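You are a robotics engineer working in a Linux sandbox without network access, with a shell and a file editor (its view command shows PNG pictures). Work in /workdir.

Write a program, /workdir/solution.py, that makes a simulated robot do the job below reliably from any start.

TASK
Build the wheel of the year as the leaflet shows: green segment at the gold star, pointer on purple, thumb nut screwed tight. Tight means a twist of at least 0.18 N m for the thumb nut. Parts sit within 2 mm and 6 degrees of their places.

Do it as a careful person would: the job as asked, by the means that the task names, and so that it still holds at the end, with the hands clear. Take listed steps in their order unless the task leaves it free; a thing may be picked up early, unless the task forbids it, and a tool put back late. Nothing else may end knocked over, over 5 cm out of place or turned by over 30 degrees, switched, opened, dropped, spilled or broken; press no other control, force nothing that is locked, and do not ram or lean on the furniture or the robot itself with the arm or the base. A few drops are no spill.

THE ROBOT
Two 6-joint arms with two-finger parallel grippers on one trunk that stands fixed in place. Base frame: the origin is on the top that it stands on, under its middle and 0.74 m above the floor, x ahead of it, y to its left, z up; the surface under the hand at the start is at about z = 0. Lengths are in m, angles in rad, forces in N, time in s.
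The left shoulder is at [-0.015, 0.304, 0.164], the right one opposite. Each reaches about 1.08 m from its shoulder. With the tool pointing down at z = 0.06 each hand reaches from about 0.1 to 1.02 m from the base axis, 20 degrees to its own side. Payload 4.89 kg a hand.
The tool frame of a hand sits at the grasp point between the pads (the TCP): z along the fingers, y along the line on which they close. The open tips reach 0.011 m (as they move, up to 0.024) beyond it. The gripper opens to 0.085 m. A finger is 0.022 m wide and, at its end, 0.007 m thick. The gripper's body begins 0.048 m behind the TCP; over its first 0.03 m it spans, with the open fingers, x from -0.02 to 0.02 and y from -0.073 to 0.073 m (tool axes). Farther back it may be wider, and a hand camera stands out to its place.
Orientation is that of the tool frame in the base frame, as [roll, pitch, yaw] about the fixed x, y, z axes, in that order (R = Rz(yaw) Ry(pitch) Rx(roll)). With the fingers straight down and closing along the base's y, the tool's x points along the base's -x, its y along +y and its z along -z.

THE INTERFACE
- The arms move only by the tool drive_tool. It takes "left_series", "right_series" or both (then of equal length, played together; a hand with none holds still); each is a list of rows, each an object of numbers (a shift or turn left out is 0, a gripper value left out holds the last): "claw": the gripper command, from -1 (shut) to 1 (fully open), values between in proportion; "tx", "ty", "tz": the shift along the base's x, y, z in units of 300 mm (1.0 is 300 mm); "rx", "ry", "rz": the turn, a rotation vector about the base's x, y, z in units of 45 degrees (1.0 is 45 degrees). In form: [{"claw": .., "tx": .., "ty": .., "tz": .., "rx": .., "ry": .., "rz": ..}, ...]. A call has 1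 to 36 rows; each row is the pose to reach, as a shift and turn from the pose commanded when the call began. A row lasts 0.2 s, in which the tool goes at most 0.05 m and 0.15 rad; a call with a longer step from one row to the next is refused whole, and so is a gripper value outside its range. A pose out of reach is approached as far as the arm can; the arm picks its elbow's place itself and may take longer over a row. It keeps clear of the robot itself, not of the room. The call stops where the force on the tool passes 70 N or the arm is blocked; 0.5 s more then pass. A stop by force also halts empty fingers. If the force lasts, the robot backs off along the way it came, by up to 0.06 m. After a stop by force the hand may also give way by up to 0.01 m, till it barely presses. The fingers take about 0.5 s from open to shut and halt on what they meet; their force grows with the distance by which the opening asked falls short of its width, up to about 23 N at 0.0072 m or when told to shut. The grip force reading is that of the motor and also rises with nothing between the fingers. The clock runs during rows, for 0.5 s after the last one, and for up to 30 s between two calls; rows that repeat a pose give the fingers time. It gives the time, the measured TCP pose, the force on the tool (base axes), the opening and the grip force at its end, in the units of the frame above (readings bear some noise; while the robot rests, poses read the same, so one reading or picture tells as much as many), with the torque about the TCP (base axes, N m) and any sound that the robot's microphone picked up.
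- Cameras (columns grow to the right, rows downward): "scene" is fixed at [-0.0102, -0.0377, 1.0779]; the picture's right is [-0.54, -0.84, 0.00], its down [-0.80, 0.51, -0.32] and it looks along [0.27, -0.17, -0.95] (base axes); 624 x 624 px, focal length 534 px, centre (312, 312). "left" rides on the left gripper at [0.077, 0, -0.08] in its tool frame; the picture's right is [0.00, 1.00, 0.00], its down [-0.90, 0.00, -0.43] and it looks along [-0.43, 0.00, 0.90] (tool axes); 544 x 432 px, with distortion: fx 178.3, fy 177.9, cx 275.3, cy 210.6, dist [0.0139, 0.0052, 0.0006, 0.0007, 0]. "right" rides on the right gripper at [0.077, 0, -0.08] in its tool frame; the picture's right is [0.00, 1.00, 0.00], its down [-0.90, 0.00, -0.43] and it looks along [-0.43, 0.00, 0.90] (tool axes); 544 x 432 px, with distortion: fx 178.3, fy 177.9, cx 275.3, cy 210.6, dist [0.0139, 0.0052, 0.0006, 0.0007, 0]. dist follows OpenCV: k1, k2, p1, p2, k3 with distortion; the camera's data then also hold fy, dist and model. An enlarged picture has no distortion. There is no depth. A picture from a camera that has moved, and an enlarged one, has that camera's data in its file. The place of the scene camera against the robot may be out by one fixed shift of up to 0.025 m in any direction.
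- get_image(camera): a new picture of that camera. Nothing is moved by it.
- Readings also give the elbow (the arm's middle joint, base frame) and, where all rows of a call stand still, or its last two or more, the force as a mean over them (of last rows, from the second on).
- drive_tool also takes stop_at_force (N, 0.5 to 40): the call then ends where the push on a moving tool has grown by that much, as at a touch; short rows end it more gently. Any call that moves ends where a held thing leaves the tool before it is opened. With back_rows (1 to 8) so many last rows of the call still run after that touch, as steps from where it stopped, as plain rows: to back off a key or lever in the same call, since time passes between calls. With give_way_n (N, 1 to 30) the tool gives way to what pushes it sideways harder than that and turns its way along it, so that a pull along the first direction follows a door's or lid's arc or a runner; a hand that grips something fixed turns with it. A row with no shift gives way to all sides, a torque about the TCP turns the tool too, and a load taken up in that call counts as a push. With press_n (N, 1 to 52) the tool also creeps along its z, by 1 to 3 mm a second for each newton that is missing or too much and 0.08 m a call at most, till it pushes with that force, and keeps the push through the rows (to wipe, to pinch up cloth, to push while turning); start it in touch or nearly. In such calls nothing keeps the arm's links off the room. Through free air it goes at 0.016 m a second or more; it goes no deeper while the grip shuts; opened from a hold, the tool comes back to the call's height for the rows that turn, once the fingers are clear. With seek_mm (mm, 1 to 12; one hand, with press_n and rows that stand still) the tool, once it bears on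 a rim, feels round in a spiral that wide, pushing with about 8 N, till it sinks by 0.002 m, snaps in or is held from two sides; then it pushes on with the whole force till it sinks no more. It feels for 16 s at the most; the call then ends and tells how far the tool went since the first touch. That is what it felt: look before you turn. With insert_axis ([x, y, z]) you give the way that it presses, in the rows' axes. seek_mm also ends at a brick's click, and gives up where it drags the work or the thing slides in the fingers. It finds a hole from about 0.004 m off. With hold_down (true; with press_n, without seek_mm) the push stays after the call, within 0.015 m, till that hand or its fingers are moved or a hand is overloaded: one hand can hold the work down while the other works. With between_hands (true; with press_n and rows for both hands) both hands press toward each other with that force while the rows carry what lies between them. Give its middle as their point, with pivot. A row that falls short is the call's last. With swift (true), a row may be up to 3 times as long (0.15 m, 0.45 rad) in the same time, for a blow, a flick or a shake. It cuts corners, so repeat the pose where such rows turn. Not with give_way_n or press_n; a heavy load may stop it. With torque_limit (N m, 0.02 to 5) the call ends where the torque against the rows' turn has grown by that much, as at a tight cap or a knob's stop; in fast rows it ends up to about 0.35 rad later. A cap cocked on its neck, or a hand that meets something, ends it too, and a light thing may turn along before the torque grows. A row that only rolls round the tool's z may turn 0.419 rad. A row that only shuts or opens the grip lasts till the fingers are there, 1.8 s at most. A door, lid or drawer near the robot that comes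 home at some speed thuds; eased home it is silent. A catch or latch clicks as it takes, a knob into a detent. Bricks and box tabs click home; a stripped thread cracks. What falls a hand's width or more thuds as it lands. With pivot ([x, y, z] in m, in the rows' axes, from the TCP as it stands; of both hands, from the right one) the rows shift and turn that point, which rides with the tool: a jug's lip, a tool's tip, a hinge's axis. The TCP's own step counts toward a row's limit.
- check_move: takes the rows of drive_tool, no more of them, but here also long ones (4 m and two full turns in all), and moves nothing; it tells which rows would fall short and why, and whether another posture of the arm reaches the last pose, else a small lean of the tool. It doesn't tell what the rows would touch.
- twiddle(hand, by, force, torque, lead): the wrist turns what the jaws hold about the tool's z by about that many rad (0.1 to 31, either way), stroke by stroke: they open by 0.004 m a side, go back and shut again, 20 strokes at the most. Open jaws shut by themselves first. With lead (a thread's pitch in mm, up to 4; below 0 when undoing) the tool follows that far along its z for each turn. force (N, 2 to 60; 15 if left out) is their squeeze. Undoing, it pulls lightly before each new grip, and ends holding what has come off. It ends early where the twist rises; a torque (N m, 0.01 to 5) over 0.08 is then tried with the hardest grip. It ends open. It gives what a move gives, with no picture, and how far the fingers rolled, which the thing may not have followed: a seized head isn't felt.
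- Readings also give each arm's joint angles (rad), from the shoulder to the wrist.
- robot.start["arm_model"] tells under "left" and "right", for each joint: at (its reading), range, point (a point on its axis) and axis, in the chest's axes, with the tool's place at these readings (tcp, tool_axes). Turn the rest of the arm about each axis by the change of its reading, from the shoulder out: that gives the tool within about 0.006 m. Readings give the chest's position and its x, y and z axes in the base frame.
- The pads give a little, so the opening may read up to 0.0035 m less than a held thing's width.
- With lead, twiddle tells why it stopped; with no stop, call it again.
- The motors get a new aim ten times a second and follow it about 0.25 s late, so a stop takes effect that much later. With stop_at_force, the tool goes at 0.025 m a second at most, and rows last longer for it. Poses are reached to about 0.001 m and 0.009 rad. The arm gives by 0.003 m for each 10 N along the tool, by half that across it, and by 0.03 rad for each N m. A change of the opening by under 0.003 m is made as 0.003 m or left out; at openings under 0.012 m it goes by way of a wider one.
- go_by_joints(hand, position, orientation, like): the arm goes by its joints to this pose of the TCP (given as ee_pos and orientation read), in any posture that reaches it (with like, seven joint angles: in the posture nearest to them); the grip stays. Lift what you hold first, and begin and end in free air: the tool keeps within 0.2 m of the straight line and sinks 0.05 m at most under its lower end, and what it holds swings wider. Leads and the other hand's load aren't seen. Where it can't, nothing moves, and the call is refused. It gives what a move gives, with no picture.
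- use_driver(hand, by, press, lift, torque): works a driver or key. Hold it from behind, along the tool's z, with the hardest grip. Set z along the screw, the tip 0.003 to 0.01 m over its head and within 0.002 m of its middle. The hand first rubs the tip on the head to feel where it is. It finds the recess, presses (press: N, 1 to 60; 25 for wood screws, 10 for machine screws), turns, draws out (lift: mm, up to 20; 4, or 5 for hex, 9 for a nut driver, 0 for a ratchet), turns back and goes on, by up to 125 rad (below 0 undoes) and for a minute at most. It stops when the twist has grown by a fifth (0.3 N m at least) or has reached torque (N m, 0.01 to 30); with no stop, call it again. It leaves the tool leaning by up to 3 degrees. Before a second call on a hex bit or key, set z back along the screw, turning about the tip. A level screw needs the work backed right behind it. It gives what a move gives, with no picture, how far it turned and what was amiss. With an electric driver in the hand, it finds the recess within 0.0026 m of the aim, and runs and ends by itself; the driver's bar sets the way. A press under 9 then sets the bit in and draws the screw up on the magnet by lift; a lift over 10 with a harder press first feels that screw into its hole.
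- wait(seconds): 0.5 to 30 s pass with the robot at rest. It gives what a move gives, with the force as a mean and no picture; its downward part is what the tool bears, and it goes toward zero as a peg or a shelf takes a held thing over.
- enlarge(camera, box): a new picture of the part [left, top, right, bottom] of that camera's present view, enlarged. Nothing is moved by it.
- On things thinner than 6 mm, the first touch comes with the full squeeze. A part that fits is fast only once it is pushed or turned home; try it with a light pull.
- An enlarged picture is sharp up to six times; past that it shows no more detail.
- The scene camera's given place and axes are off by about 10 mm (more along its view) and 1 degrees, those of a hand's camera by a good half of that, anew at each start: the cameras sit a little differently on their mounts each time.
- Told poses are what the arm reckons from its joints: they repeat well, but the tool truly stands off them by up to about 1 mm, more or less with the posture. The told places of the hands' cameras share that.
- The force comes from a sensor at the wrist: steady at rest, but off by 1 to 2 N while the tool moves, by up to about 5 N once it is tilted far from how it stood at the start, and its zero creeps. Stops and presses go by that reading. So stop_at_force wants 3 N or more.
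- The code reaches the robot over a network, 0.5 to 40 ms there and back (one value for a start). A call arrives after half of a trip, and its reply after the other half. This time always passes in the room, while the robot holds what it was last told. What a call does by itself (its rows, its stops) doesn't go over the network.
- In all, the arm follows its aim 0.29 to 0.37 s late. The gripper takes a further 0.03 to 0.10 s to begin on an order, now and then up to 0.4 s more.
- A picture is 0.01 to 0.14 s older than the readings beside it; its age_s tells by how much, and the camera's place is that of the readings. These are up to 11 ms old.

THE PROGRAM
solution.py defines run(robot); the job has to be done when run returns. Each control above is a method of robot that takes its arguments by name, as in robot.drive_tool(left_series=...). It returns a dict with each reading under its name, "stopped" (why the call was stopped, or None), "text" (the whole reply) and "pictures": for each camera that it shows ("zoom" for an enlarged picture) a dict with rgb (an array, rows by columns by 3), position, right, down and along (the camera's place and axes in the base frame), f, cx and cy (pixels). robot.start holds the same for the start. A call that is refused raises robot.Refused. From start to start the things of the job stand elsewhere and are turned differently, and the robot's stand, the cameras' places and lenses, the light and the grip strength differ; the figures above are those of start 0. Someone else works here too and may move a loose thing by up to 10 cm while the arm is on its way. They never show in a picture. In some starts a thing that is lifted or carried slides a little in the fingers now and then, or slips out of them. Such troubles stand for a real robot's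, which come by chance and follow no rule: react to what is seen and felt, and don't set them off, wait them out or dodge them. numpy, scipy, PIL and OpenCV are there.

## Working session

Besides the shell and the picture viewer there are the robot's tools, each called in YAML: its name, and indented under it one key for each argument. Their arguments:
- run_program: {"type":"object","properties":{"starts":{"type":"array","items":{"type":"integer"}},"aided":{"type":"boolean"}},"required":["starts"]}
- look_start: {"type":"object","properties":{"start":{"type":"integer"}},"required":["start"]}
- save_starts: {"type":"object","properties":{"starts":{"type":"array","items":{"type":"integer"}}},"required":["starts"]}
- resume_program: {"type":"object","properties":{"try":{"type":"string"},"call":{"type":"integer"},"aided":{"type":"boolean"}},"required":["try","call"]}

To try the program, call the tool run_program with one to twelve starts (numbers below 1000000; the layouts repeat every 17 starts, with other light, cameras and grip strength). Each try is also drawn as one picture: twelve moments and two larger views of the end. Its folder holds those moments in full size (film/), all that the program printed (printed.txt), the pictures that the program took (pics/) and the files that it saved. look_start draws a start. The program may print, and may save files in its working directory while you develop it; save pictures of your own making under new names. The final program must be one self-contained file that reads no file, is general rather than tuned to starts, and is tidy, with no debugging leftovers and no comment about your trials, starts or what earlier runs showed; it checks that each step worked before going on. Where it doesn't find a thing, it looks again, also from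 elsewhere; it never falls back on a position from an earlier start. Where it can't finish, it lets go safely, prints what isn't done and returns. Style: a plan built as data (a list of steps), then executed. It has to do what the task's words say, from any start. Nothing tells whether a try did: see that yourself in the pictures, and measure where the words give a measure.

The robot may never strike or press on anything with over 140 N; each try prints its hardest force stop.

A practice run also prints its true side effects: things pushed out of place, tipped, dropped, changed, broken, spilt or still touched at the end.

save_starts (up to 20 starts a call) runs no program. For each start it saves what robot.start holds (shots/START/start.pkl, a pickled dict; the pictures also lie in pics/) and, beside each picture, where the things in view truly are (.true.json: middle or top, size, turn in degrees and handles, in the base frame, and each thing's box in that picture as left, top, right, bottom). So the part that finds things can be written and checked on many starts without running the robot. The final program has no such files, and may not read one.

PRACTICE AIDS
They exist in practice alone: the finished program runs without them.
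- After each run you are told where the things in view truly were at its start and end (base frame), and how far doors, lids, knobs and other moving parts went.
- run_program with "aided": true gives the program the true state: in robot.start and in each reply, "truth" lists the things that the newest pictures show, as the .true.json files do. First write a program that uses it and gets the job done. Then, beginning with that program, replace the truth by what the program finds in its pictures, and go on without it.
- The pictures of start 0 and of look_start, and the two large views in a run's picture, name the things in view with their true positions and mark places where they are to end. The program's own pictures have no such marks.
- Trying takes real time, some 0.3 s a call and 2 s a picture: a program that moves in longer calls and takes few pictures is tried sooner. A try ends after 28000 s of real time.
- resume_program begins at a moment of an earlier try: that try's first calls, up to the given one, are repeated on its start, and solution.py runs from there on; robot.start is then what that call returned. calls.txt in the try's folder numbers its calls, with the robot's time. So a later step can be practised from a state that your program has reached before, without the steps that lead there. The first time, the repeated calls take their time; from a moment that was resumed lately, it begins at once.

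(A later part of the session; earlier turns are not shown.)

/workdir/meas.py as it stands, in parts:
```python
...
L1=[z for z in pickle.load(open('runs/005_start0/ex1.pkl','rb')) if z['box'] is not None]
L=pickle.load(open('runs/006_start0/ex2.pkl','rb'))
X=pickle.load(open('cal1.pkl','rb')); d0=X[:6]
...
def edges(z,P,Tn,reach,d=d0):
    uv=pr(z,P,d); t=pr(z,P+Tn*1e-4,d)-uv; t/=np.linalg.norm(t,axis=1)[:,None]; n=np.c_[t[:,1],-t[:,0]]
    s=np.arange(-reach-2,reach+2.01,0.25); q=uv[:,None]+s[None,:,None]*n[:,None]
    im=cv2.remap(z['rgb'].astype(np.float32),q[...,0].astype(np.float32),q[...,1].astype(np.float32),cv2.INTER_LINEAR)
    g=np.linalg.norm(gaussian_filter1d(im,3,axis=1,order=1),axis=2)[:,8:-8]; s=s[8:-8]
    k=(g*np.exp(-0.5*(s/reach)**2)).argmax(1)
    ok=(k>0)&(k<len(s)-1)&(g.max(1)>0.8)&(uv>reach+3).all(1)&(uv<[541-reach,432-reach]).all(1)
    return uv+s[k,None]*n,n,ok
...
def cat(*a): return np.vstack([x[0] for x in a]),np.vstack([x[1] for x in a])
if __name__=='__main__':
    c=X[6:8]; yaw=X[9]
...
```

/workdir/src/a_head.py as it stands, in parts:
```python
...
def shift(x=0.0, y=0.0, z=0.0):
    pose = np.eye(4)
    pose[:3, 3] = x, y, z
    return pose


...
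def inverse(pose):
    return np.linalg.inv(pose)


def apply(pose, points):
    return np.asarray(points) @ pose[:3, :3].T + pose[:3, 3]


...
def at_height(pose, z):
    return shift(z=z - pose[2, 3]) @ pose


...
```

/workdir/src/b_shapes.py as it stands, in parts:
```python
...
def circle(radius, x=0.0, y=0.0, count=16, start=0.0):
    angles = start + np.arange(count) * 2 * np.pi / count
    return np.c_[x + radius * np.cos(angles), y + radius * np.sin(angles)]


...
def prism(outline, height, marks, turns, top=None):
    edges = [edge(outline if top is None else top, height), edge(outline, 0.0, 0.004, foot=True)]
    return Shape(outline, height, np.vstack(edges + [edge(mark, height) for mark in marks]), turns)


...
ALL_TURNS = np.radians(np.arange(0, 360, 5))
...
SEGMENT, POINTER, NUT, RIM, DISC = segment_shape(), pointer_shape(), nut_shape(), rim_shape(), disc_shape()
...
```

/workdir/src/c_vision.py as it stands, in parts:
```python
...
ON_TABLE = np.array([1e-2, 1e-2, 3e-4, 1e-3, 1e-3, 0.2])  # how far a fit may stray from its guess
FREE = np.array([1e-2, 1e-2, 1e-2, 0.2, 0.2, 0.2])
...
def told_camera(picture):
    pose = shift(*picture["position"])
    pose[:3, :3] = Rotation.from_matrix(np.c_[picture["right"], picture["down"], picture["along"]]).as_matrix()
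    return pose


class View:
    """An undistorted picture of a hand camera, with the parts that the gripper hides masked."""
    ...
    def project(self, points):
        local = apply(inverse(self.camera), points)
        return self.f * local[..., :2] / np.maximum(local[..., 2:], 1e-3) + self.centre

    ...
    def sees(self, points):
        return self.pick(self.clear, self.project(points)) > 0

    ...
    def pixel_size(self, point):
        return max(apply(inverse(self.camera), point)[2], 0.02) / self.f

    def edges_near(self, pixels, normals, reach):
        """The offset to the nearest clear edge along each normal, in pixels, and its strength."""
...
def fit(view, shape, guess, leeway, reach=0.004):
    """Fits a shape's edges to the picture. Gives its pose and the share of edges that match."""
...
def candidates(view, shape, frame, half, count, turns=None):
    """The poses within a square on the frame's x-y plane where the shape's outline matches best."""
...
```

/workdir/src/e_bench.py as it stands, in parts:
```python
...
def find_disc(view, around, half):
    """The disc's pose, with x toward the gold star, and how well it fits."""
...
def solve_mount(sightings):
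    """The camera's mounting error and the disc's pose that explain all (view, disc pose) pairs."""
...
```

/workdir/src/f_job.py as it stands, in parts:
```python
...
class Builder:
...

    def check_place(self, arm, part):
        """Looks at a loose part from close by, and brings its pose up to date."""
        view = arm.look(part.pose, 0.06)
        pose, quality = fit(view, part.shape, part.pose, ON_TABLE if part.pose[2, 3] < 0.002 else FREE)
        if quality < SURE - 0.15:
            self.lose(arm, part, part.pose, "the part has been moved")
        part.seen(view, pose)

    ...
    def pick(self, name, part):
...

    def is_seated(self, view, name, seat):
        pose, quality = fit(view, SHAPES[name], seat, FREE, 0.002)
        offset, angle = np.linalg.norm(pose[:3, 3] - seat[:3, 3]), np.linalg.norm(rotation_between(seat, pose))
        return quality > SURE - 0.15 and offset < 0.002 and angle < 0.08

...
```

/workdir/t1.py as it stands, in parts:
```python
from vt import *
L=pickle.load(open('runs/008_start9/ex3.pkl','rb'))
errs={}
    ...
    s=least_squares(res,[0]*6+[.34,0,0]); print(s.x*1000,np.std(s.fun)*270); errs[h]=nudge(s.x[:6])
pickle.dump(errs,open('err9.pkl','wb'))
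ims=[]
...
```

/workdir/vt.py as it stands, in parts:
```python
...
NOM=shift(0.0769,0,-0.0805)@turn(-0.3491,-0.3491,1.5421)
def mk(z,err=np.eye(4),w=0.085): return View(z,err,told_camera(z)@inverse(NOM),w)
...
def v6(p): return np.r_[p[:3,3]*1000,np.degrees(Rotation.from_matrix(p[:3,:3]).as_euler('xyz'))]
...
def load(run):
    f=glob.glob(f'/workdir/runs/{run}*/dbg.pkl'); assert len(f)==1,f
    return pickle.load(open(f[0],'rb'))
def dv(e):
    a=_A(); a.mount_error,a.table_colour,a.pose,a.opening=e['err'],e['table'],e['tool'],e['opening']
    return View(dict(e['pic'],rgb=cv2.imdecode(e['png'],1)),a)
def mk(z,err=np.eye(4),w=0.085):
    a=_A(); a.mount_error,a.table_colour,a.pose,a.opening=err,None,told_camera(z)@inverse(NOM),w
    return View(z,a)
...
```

View /workdir/view/a.png

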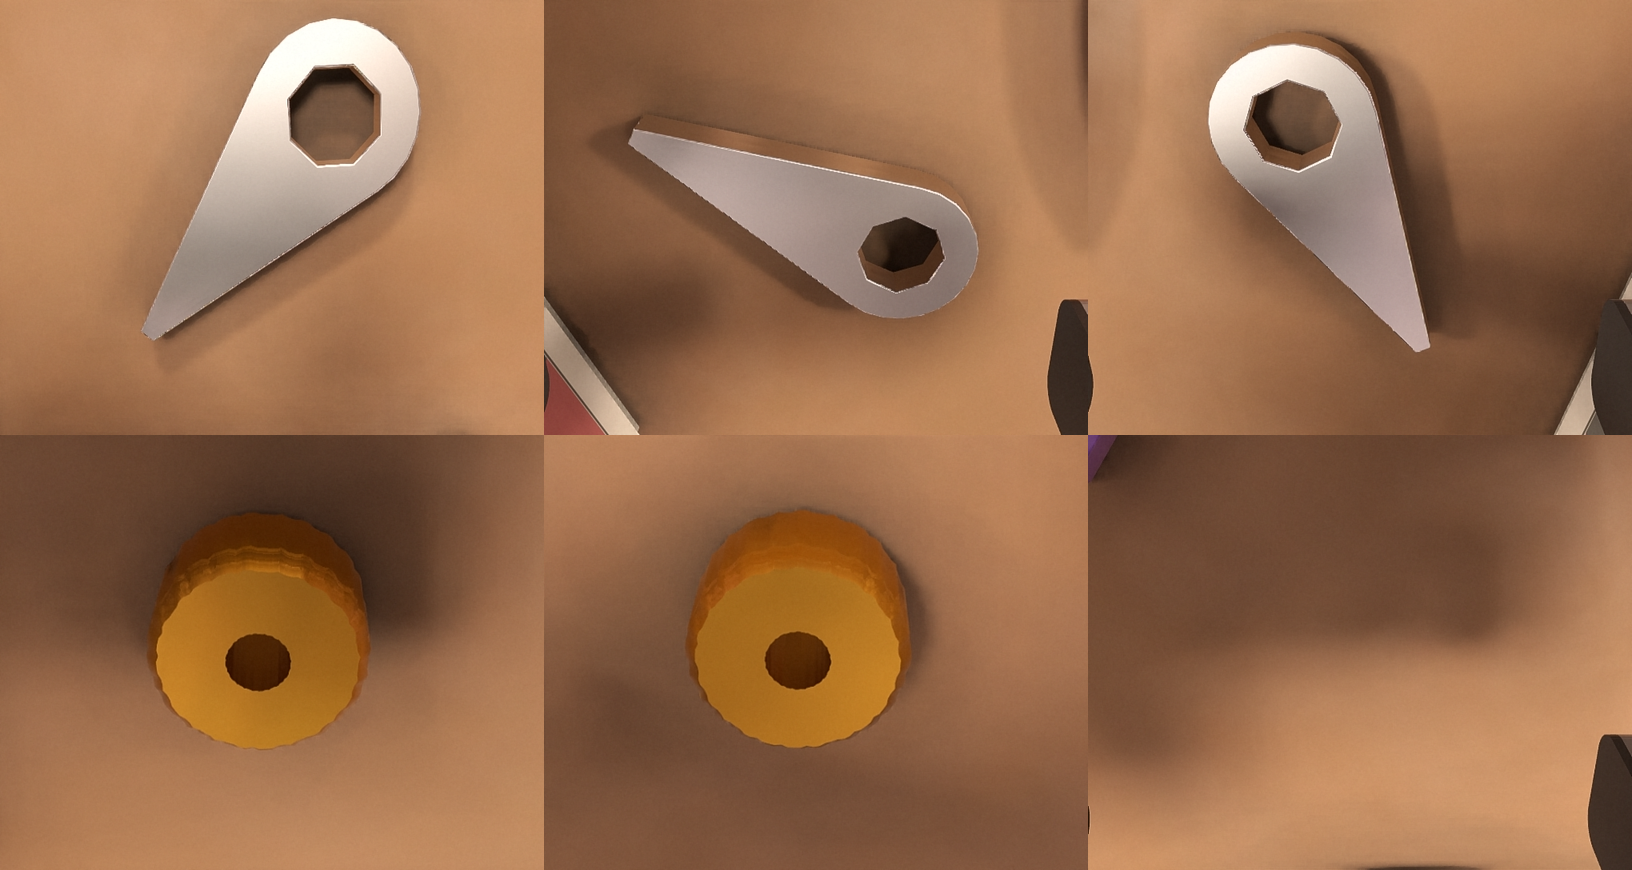

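```bash
cd /workdir && cat > t5.py <<'EOF'
from vt import *
import vt
L=load('010')['log']
S={'SEGMENT':[], 'POINTER':[], 'NUT':[]}
for e in L:
    if e['tag']=='check_place':
        for n,g,p,q in e['fits']:
            if q>.5 and p[2,3]<.003: S[n].append((dv(e),at_height(p,0),'c'))
    if e['tag']=='is_seated':
        for n,g,p,q in e['fits']: S[n].append((dv(e),g,'s'))
E=pickle.load(open('runs/008_start9/ex3.pkl','rb')); errs=pickle.load(open('err9.pkl','rb'))
for z in E:
    if z['tag'].startswith('over'):
        n={'samhain':'SEGMENT','ostara':'SEGMENT','pointer':'POINTER','thumb':'NUT'}[z['tag'].split()[1]]; sh=globals()[n]
        v=mk(z,errs[z['hand']],.068); t=told_camera(z)@inverse(NOM)
        p,q=max([fit(v,sh,c,ON_TABLE) for c in candidates(v,sh,shift(*t[:2,3]),.04,3)],key=lambda r:r[1]); S[n].append((v,at_height(p,0),'e'))
print({k:len(v) for k,v in S.items()})
def edges_lin(self, pixels, normals, reach):
        offsets = np.arange(-reach - 2, reach + 2.01, 0.5)
        line = pixels[:, None] + offsets[:, None] * normals[:, None]
        along = normals[:, None, ::-1] * (1, -1)
        profile = sum(self.pick(self.rgb.astype(np.float32), line + side * along) for side in (-1, 0, 1)) / 3
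        profile = profile / (profile.mean(axis=1, keepdims=True) + 30)
        slope = 2 * np.linalg.norm(ndimage.gaussian_filter1d(profile, 1.6, axis=1, order=1), axis=2)
        before, middle, after = slope[:, 3:-5], slope[:, 4:-4], slope[:, 5:-3]
        strength = middle ** 2 / (middle ** 2 + 0.05 ** 2) * (middle >= before) * (middle > after)
        merit = strength * middle ** 0.25 * np.exp(-0.5 * (offsets[4:-4] / (0.7 * reach)) ** 2)
        best = np.arange(len(pixels)), merit.argmax(axis=1)
        bend = np.minimum(before[best] - 2 * middle[best] + after[best], -1e-9)
        fraction = np.clip(0.5 * (before[best] - after[best]) / bend, -0.5, 0.5)
        return offsets[4:-4][best[1]] + 0.5 * fraction, strength[best]
FIX=np.array([1e-2,1e-2,1e-5,1e-5,1e-5,.2])
def resid(n,sh):
    R=np.full((len(S[n]),len(sh.edges)),np.nan)
    for k,(v,p,_) in enumerate(S[n]):
        p,q=fit(v,sh,p,FIX); pts=apply(p,sh.edges[:,:3]); nr=sh.edges[:,3:6]@p[:3,:3].T
        sight=v.camera[:3,3]-pts; keep=v.sees(pts)&((sh.edges[:,6]==0)|((sight*nr).sum(1)/np.linalg.norm(sight,axis=1)>.15))
        px=v.project(pts); al=v.project(pts+1e-4*np.cross(p[:3,2],nr))-px; ac=al[:,::-1]*(1,-1)/np.linalg.norm(al,axis=1,keepdims=True)
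        o,s=v.edges_near(px,ac,max(.0012/v.pixel_size(p[:3,3]),1.5)); g=((v.project(pts+1e-4*nr)-px)*ac).sum(1)/1e-4
        R[k]=np.where(keep&(s>.3),o/g*1000,np.nan)
    return R
def report(n,sh,pts=True):
    D=np.array([np.r_[v6(inverse(p)@r[0])[[2,3,4]],r[1]] for v,p,_ in S[n] for r in [fit(v,sh,fit(v,sh,p,FIX)[0],FREE,.001)]])
    for t in 'cse':
        m=np.array([x[2]==t for x in S[n]])
        if m.any(): print(n,t,'z,rx,ry,q mean',D[m].mean(0),'sd',D[m].std(0))
    if pts:
        R=resid(n,sh); m=np.nanmedian(R,0)
        print(' '.join(f"({e[0]*1e3:.0f},{e[1]*1e3:.0f}{'f' if e[6] else ''}){r:+.2f}" for e,r in list(zip(sh.edges,m))[::3]))
if __name__=='__main__':
  import warnings; warnings.simplefilter('ignore')
  for n in S: report(n,globals()[n],False)
  View.edges_near=edges_lin
  for n in S: report(n,globals()[n])
EOF
python3 t5.py
```

```text
{'SEGMENT': 22, 'POINTER': 4, 'NUT': 2}
SEGMENT c z,rx,ry,q mean [-0.01 -0.16  0.01  0.93] sd [0.62 0.37 0.35 0.05]
SEGMENT e z,rx,ry,q mean [ 0.01  0.13 -0.52  0.98] sd [0.11 0.11 0.03 0.02]
POINTER c z,rx,ry,q mean [3.52 0.37 0.58 0.77] sd [2.05 0.59 1.34 0.04]
POINTER e z,rx,ry,q mean [ 0.15 -2.88  0.01  0.88] sd [0.34 0.43 0.19 0.01]
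NUT e z,rx,ry,q mean [-0.68 -0.12 -1.15  0.97] sd [0.18 0.   0.06 0.  ]
SEGMENT c z,rx,ry,q mean [-0.22 -0.09 -0.02  0.98] sd [0.43 0.33 0.34 0.03]
SEGMENT e z,rx,ry,q mean [-0.37  0.19 -0.49  1.  ] sd [0.11 0.08 0.06 0.  ]
(-20,-25)-0.08 (-14,-25)-0.04 (-8,-25)-0.00 (-2,-25)-0.03 (4,-25)-0.01 (10,-25)-0.02 (16,-25)-0.00 (21,-24)-0.04 (24,-19)-0.02 (26,-13)+0.01 (28,-7)+0.03 (30,-2)+0.05 (33,4)+0.04 (35,9)+0.07 (37,15)+0.09 (35,19)-0.02 (29,21)+0.02 (23,22)+0.03 (16,24)-0.01 (10,24)+0.01 (3,25)+0.00 (-3,25)-0.01 (-10,24)+0.01 (-16,24)-0.01 (-23,22)+0.00 (-29,21)-0.01 (-35,19)-0.00 (-37,15)+0.07 (-35,9)+0.08 (-33,4)+0.06 (-30,-2)+0.05 (-28,-7)+0.02 (-26,-13)+0.00 (-24,-19)-0.01 (-21,-24)-0.04 (-10,-25f)+nan (2,-25f)+nan (15,-25f)+nan (23,-19f)-0.21 (28,-8f)-0.15 (33,4f)-0.15 (38,16f)-0.08 (31,20f)+nan (21,23f)+nan (11,24f)+nan (2,25f)+nan (-8,25f)+nan (-18,23f)+nan (-28,21f)+nan (-37,18f)+nan (-34,8f)-0.07 (-30,-4f)-0.17 (-25,-15f)-0.20 (-18,12)-0.17 (-20,14)-0.12 (-24,13)-0.17 (-24,9)-0.08 (-20,8)-0.15 (-18,10)-0.19 (23,14)-0.17 (19,14)-0.10 (18,10)-0.06 (20,8)-0.10 (24,9)-0.13
POINTER c z,rx,ry,q mean [4.5  1.41 1.84 0.82] sd [0.63 1.59 0.12 0.  ]
POINTER e z,rx,ry,q mean [ 0.15 -2.52  0.27  0.91] sd [0.27 0.39 0.13 0.01]
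(66,-1)-0.01 (63,3)-0.07 (57,4)-0.00 (51,6)+0.11 (46,7)+0.15 (40,8)+0.19 (34,10)+0.12 (28,11)+0.17 (22,13)+0.18 (17,14)+0.22 (11,15)+0.28 (5,17)+0.35 (0,17)+0.41 (-5,17)+0.32 (-9,15)+0.25 (-13,12)+0.19 (-15,8)+0.05 (-17,4)+0.03 (-17,-1)+0.09 (-17,-5)+0.29 (-15,-10)+0.17 (-11,-13)+0.23 (-7,-16)+0.24 (-3,-17)+0.35 (2,-17)+0.40 (7,-16)+0.50 (13,-15)+0.47 (19,-13)+0.33 (24,-12)+0.31 (30,-11)+0.23 (36,-9)+0.19 (42,-8)+0.19 (48,-6)+0.10 (53,-5)+0.08 (59,-4)+0.01 (65,-2)-0.06 (60,3f)-0.34 (49,6f)-0.57 (37,9f)+0.92 (25,12f)+0.16 (14,15f)+0.23 (3,17f)+0.13 (-7,16f)+0.02 (-14,10f)-0.01 (-17,2f)+0.08 (-16,-8f)+0.66 (-10,-15f)+nan (-1,-17f)+nan (10,-16f)+nan (22,-13f)+nan (33,-10f)+nan (45,-7f)+nan (56,-4f)+nan (9,5)-0.16 (5,9)-0.17 (-1,9)-0.14 (-6,7)-0.44 (-9,3)-0.35 (-9,-3)-0.24 (-6,-7)-0.14 (-1,-9)+0.02 (5,-9)+0.11 (9,-5)+0.10 (9,1)-0.02
NUT e z,rx,ry,q mean [-0.35 -0.03 -0.89  0.98] sd [0.18 0.11 0.08 0.01]
(13,1)+0.04 (10,8)-0.04 (4,13)-0.03 (-4,13)-0.01 (-10,8)+0.07 (-13,1)+0.47 (-12,-6)+0.09 (-6,-12)-0.04 (1,-13)+0.13 (8,-10)+0.12 (13,-4)-0.01 (14,4f)+nan (9,11f)+nan (1,15f)+nan (-7,13f)+nan (-13,7f)-0.33 (-15,-1f)-0.13 (-11,-9f)-0.12 (-4,-14f)+nan (4,-14f)+nan (11,-9f)+nan (15,-1f)+nan (3,3)+0.01 (1,4)+0.04 (-3,3)+0.02 (-4,1)+0.01 (-3,-3)-0.01 (-1,-4)-0.03 (3,-3)-0.01 (4,-1)-0.01
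```

```bash
cd /workdir && cat > t6.py <<'EOF'
from t5 import *
import warnings; warnings.simplefilter('ignore')
View.edges_near=edges_lin
E=pickle.load(open('runs/006_start0/ex2.pkl','rb'))
sg=[]; err=np.eye(4)
for i in (0,2,4,6):
    v=mk(E[i],err); p,q=find_disc(v,shift(.28,-.09),.03); sg.append((v,p)); err,d=solve_mount(sg)
print(v6(err),v6(d))
for i,n in ((10,'POINTER'),(11,'POINTER'),(12,'POINTER'),(13,'NUT'),(14,'NUT'),(15,'NUT')):
    v=mk(E[i],err); sh=globals()[n]; c=shift(.42,.12) if n=='POINTER' else shift(.387,-.317)
    p,q=max([fit(v,sh,c,ON_TABLE) for c in candidates(v,sh,c,.04,3)],key=lambda r:r[1]); print(i,v6(p),q); S[n].append((v,at_height(p,0),'s'))
def ptr(R=17.5,tip=66,hw=2,ap=9.42,a0=1.335):
    arc = np.linspace(a0, 2 * np.pi - a0, 21)
    outline = np.vstack([[(tip, -hw), (tip, hw)], R * np.c_[np.cos(arc), np.sin(arc)]])/1000
    s=prism(outline, 0.010, [circle(ap/1000/np.cos(np.pi/8), count=8, start=np.pi / 8)], ALL_TURNS); s.edges=s.edges[s.edges[:,6]==0]; return s
sh=ptr(); R=resid('POINTER',sh); e=sh.edges*1000
hole=np.hypot(e[:,0],e[:,1])<11
G={'tip':e[:,0]>65.9,'taper far':(e[:,0]>40)&(e[:,0]<65.9),'taper near':(e[:,0]>8)&(e[:,0]<=40)&~hole,'side':(abs(e[:,0])<=8)&~hole,'back':(e[:,0]<-12),'hole':hole}
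for k in range(len(R)): print(S['POINTER'][k][2],{g:round(float(np.nanmean(R[k][m])),2) for g,m in G.items()})
for prm in [{},dict(R=17.7,tip=66,hw=2.05,ap=9.3),dict(R=17.7,tip=65.7,hw=2.1,ap=9.35,a0=1.37)]:
    print(prm); report('POINTER',ptr(**prm),False)
report('NUT',NUT)
EOF
python3 t6.py
```

```text
{'SEGMENT': 22, 'POINTER': 4, 'NUT': 2}
[ 5.2   2.87  0.2  -0.08  0.14 -0.03] [278.96 -91.31  -0.01   0.     0.    -3.65]
10 [413.7  122.69   0.28   0.    -0.   -41.83] 0.9057971014492754
11 [413.6  122.62   0.33   0.02   0.01 -41.88] 0.9299363057324841
12 [413.89 123.18   0.2   -0.     0.01 -41.79] 0.9726027397260274
13 [ 387.08 -316.43    0.14   -0.     -0.     -0.  ] 1.0
14 [ 387.17 -316.16    0.09    0.01   -0.     -0.  ] 1.0
15 [ 387.2  -316.32    0.01   -0.01   -0.     -0.  ] 1.0
c {'tip': 0.2, 'taper far': 0.21, 'taper near': 0.45, 'side': 0.49, 'back': 0.21, 'hole': -0.21}
c {'tip': nan, 'taper far': 0.12, 'taper near': 0.37, 'side': 0.4, 'back': 0.21, 'hole': -0.11}
e {'tip': -0.08, 'taper far': 0.03, 'taper near': 0.25, 'side': 0.34, 'back': 0.12, 'hole': -0.12}
e {'tip': -0.11, 'taper far': 0.03, 'taper near': 0.26, 'side': 0.33, 'back': 0.05, 'hole': -0.11}
s {'tip': -0.48, 'taper far': -0.01, 'taper near': 0.19, 'side': 0.27, 'back': -0.0, 'hole': 0.05}
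s {'tip': -0.02, 'taper far': -0.01, 'taper near': 0.21, 'side': 0.3, 'back': 0.08, 'hole': -0.13}
s {'tip': 0.05, 'taper far': -0.01, 'taper near': 0.3, 'side': 0.31, 'back': 0.03, 'hole': 0.05}
{}
POINTER c z,rx,ry,q mean [4.51 1.39 1.84 0.86] sd [0.63 1.62 0.12 0.01]
POINTER s z,rx,ry,q mean [1.28 3.23 1.23 0.98] sd [0.94 3.67 0.74 0.01]
POINTER e z,rx,ry,q mean [-0.44 -3.33 -0.21  0.96] sd [0.05 0.13 0.09 0.01]
{'R': 17.7, 'tip': 66, 'hw': 2.05, 'ap': 9.3}
POINTER c z,rx,ry,q mean [ 2.8  -0.12  1.09  1.  ] sd [0.19 0.04 0.13 0.  ]
POINTER s z,rx,ry,q mean [0.25 1.33 1.2  0.98] sd [0.55 2.48 0.27 0.02]
POINTER e z,rx,ry,q mean [-0.67 -1.61 -0.03  1.  ] sd [0.01 0.07 0.15 0.  ]
{'R': 17.7, 'tip': 65.7, 'hw': 2.1, 'ap': 9.35, 'a0': 1.37}
POINTER c z,rx,ry,q mean [2.66 1.28 1.12 0.93] sd [0.35 1.48 0.09 0.06]
POINTER s z,rx,ry,q mean [0.27 1.17 0.77 0.98] sd [0.32 2.72 0.33 0.02]
POINTER e z,rx,ry,q mean [-1.07 -2.14 -0.32  0.99] sd [0.02 0.11 0.22 0.  ]
NUT s z,rx,ry,q mean [ 0.69  0.04 -0.66  1.  ] sd [0.36 1.23 0.08 0.  ]
NUT e z,rx,ry,q mean [-0.35 -0.03 -0.89  0.98] sd [0.18 0.11 0.08 0.01]
(13,1)-0.02 (10,8)-0.04 (4,13)+0.07 (-4,13)+0.12 (-10,8)+0.10 (-13,1)-0.01 (-12,-6)-0.03 (-6,-12)+0.05 (1,-13)+0.13 (8,-10)-0.01 (13,-4)-0.01 (14,4f)+nan (9,11f)-0.11 (1,15f)-0.22 (-7,13f)-0.29 (-13,7f)-0.32 (-15,-1f)-0.13 (-11,-9f)-0.12 (-4,-14f)-0.27 (4,-14f)+0.13 (11,-9f)+nan (15,-1f)+nan (3,3)+0.02 (1,4)+0.04 (-3,3)+0.03 (-4,1)+0.14 (-3,-3)+0.12 (-1,-4)+0.04 (3,-3)-0.01 (4,-1)+0.08
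```

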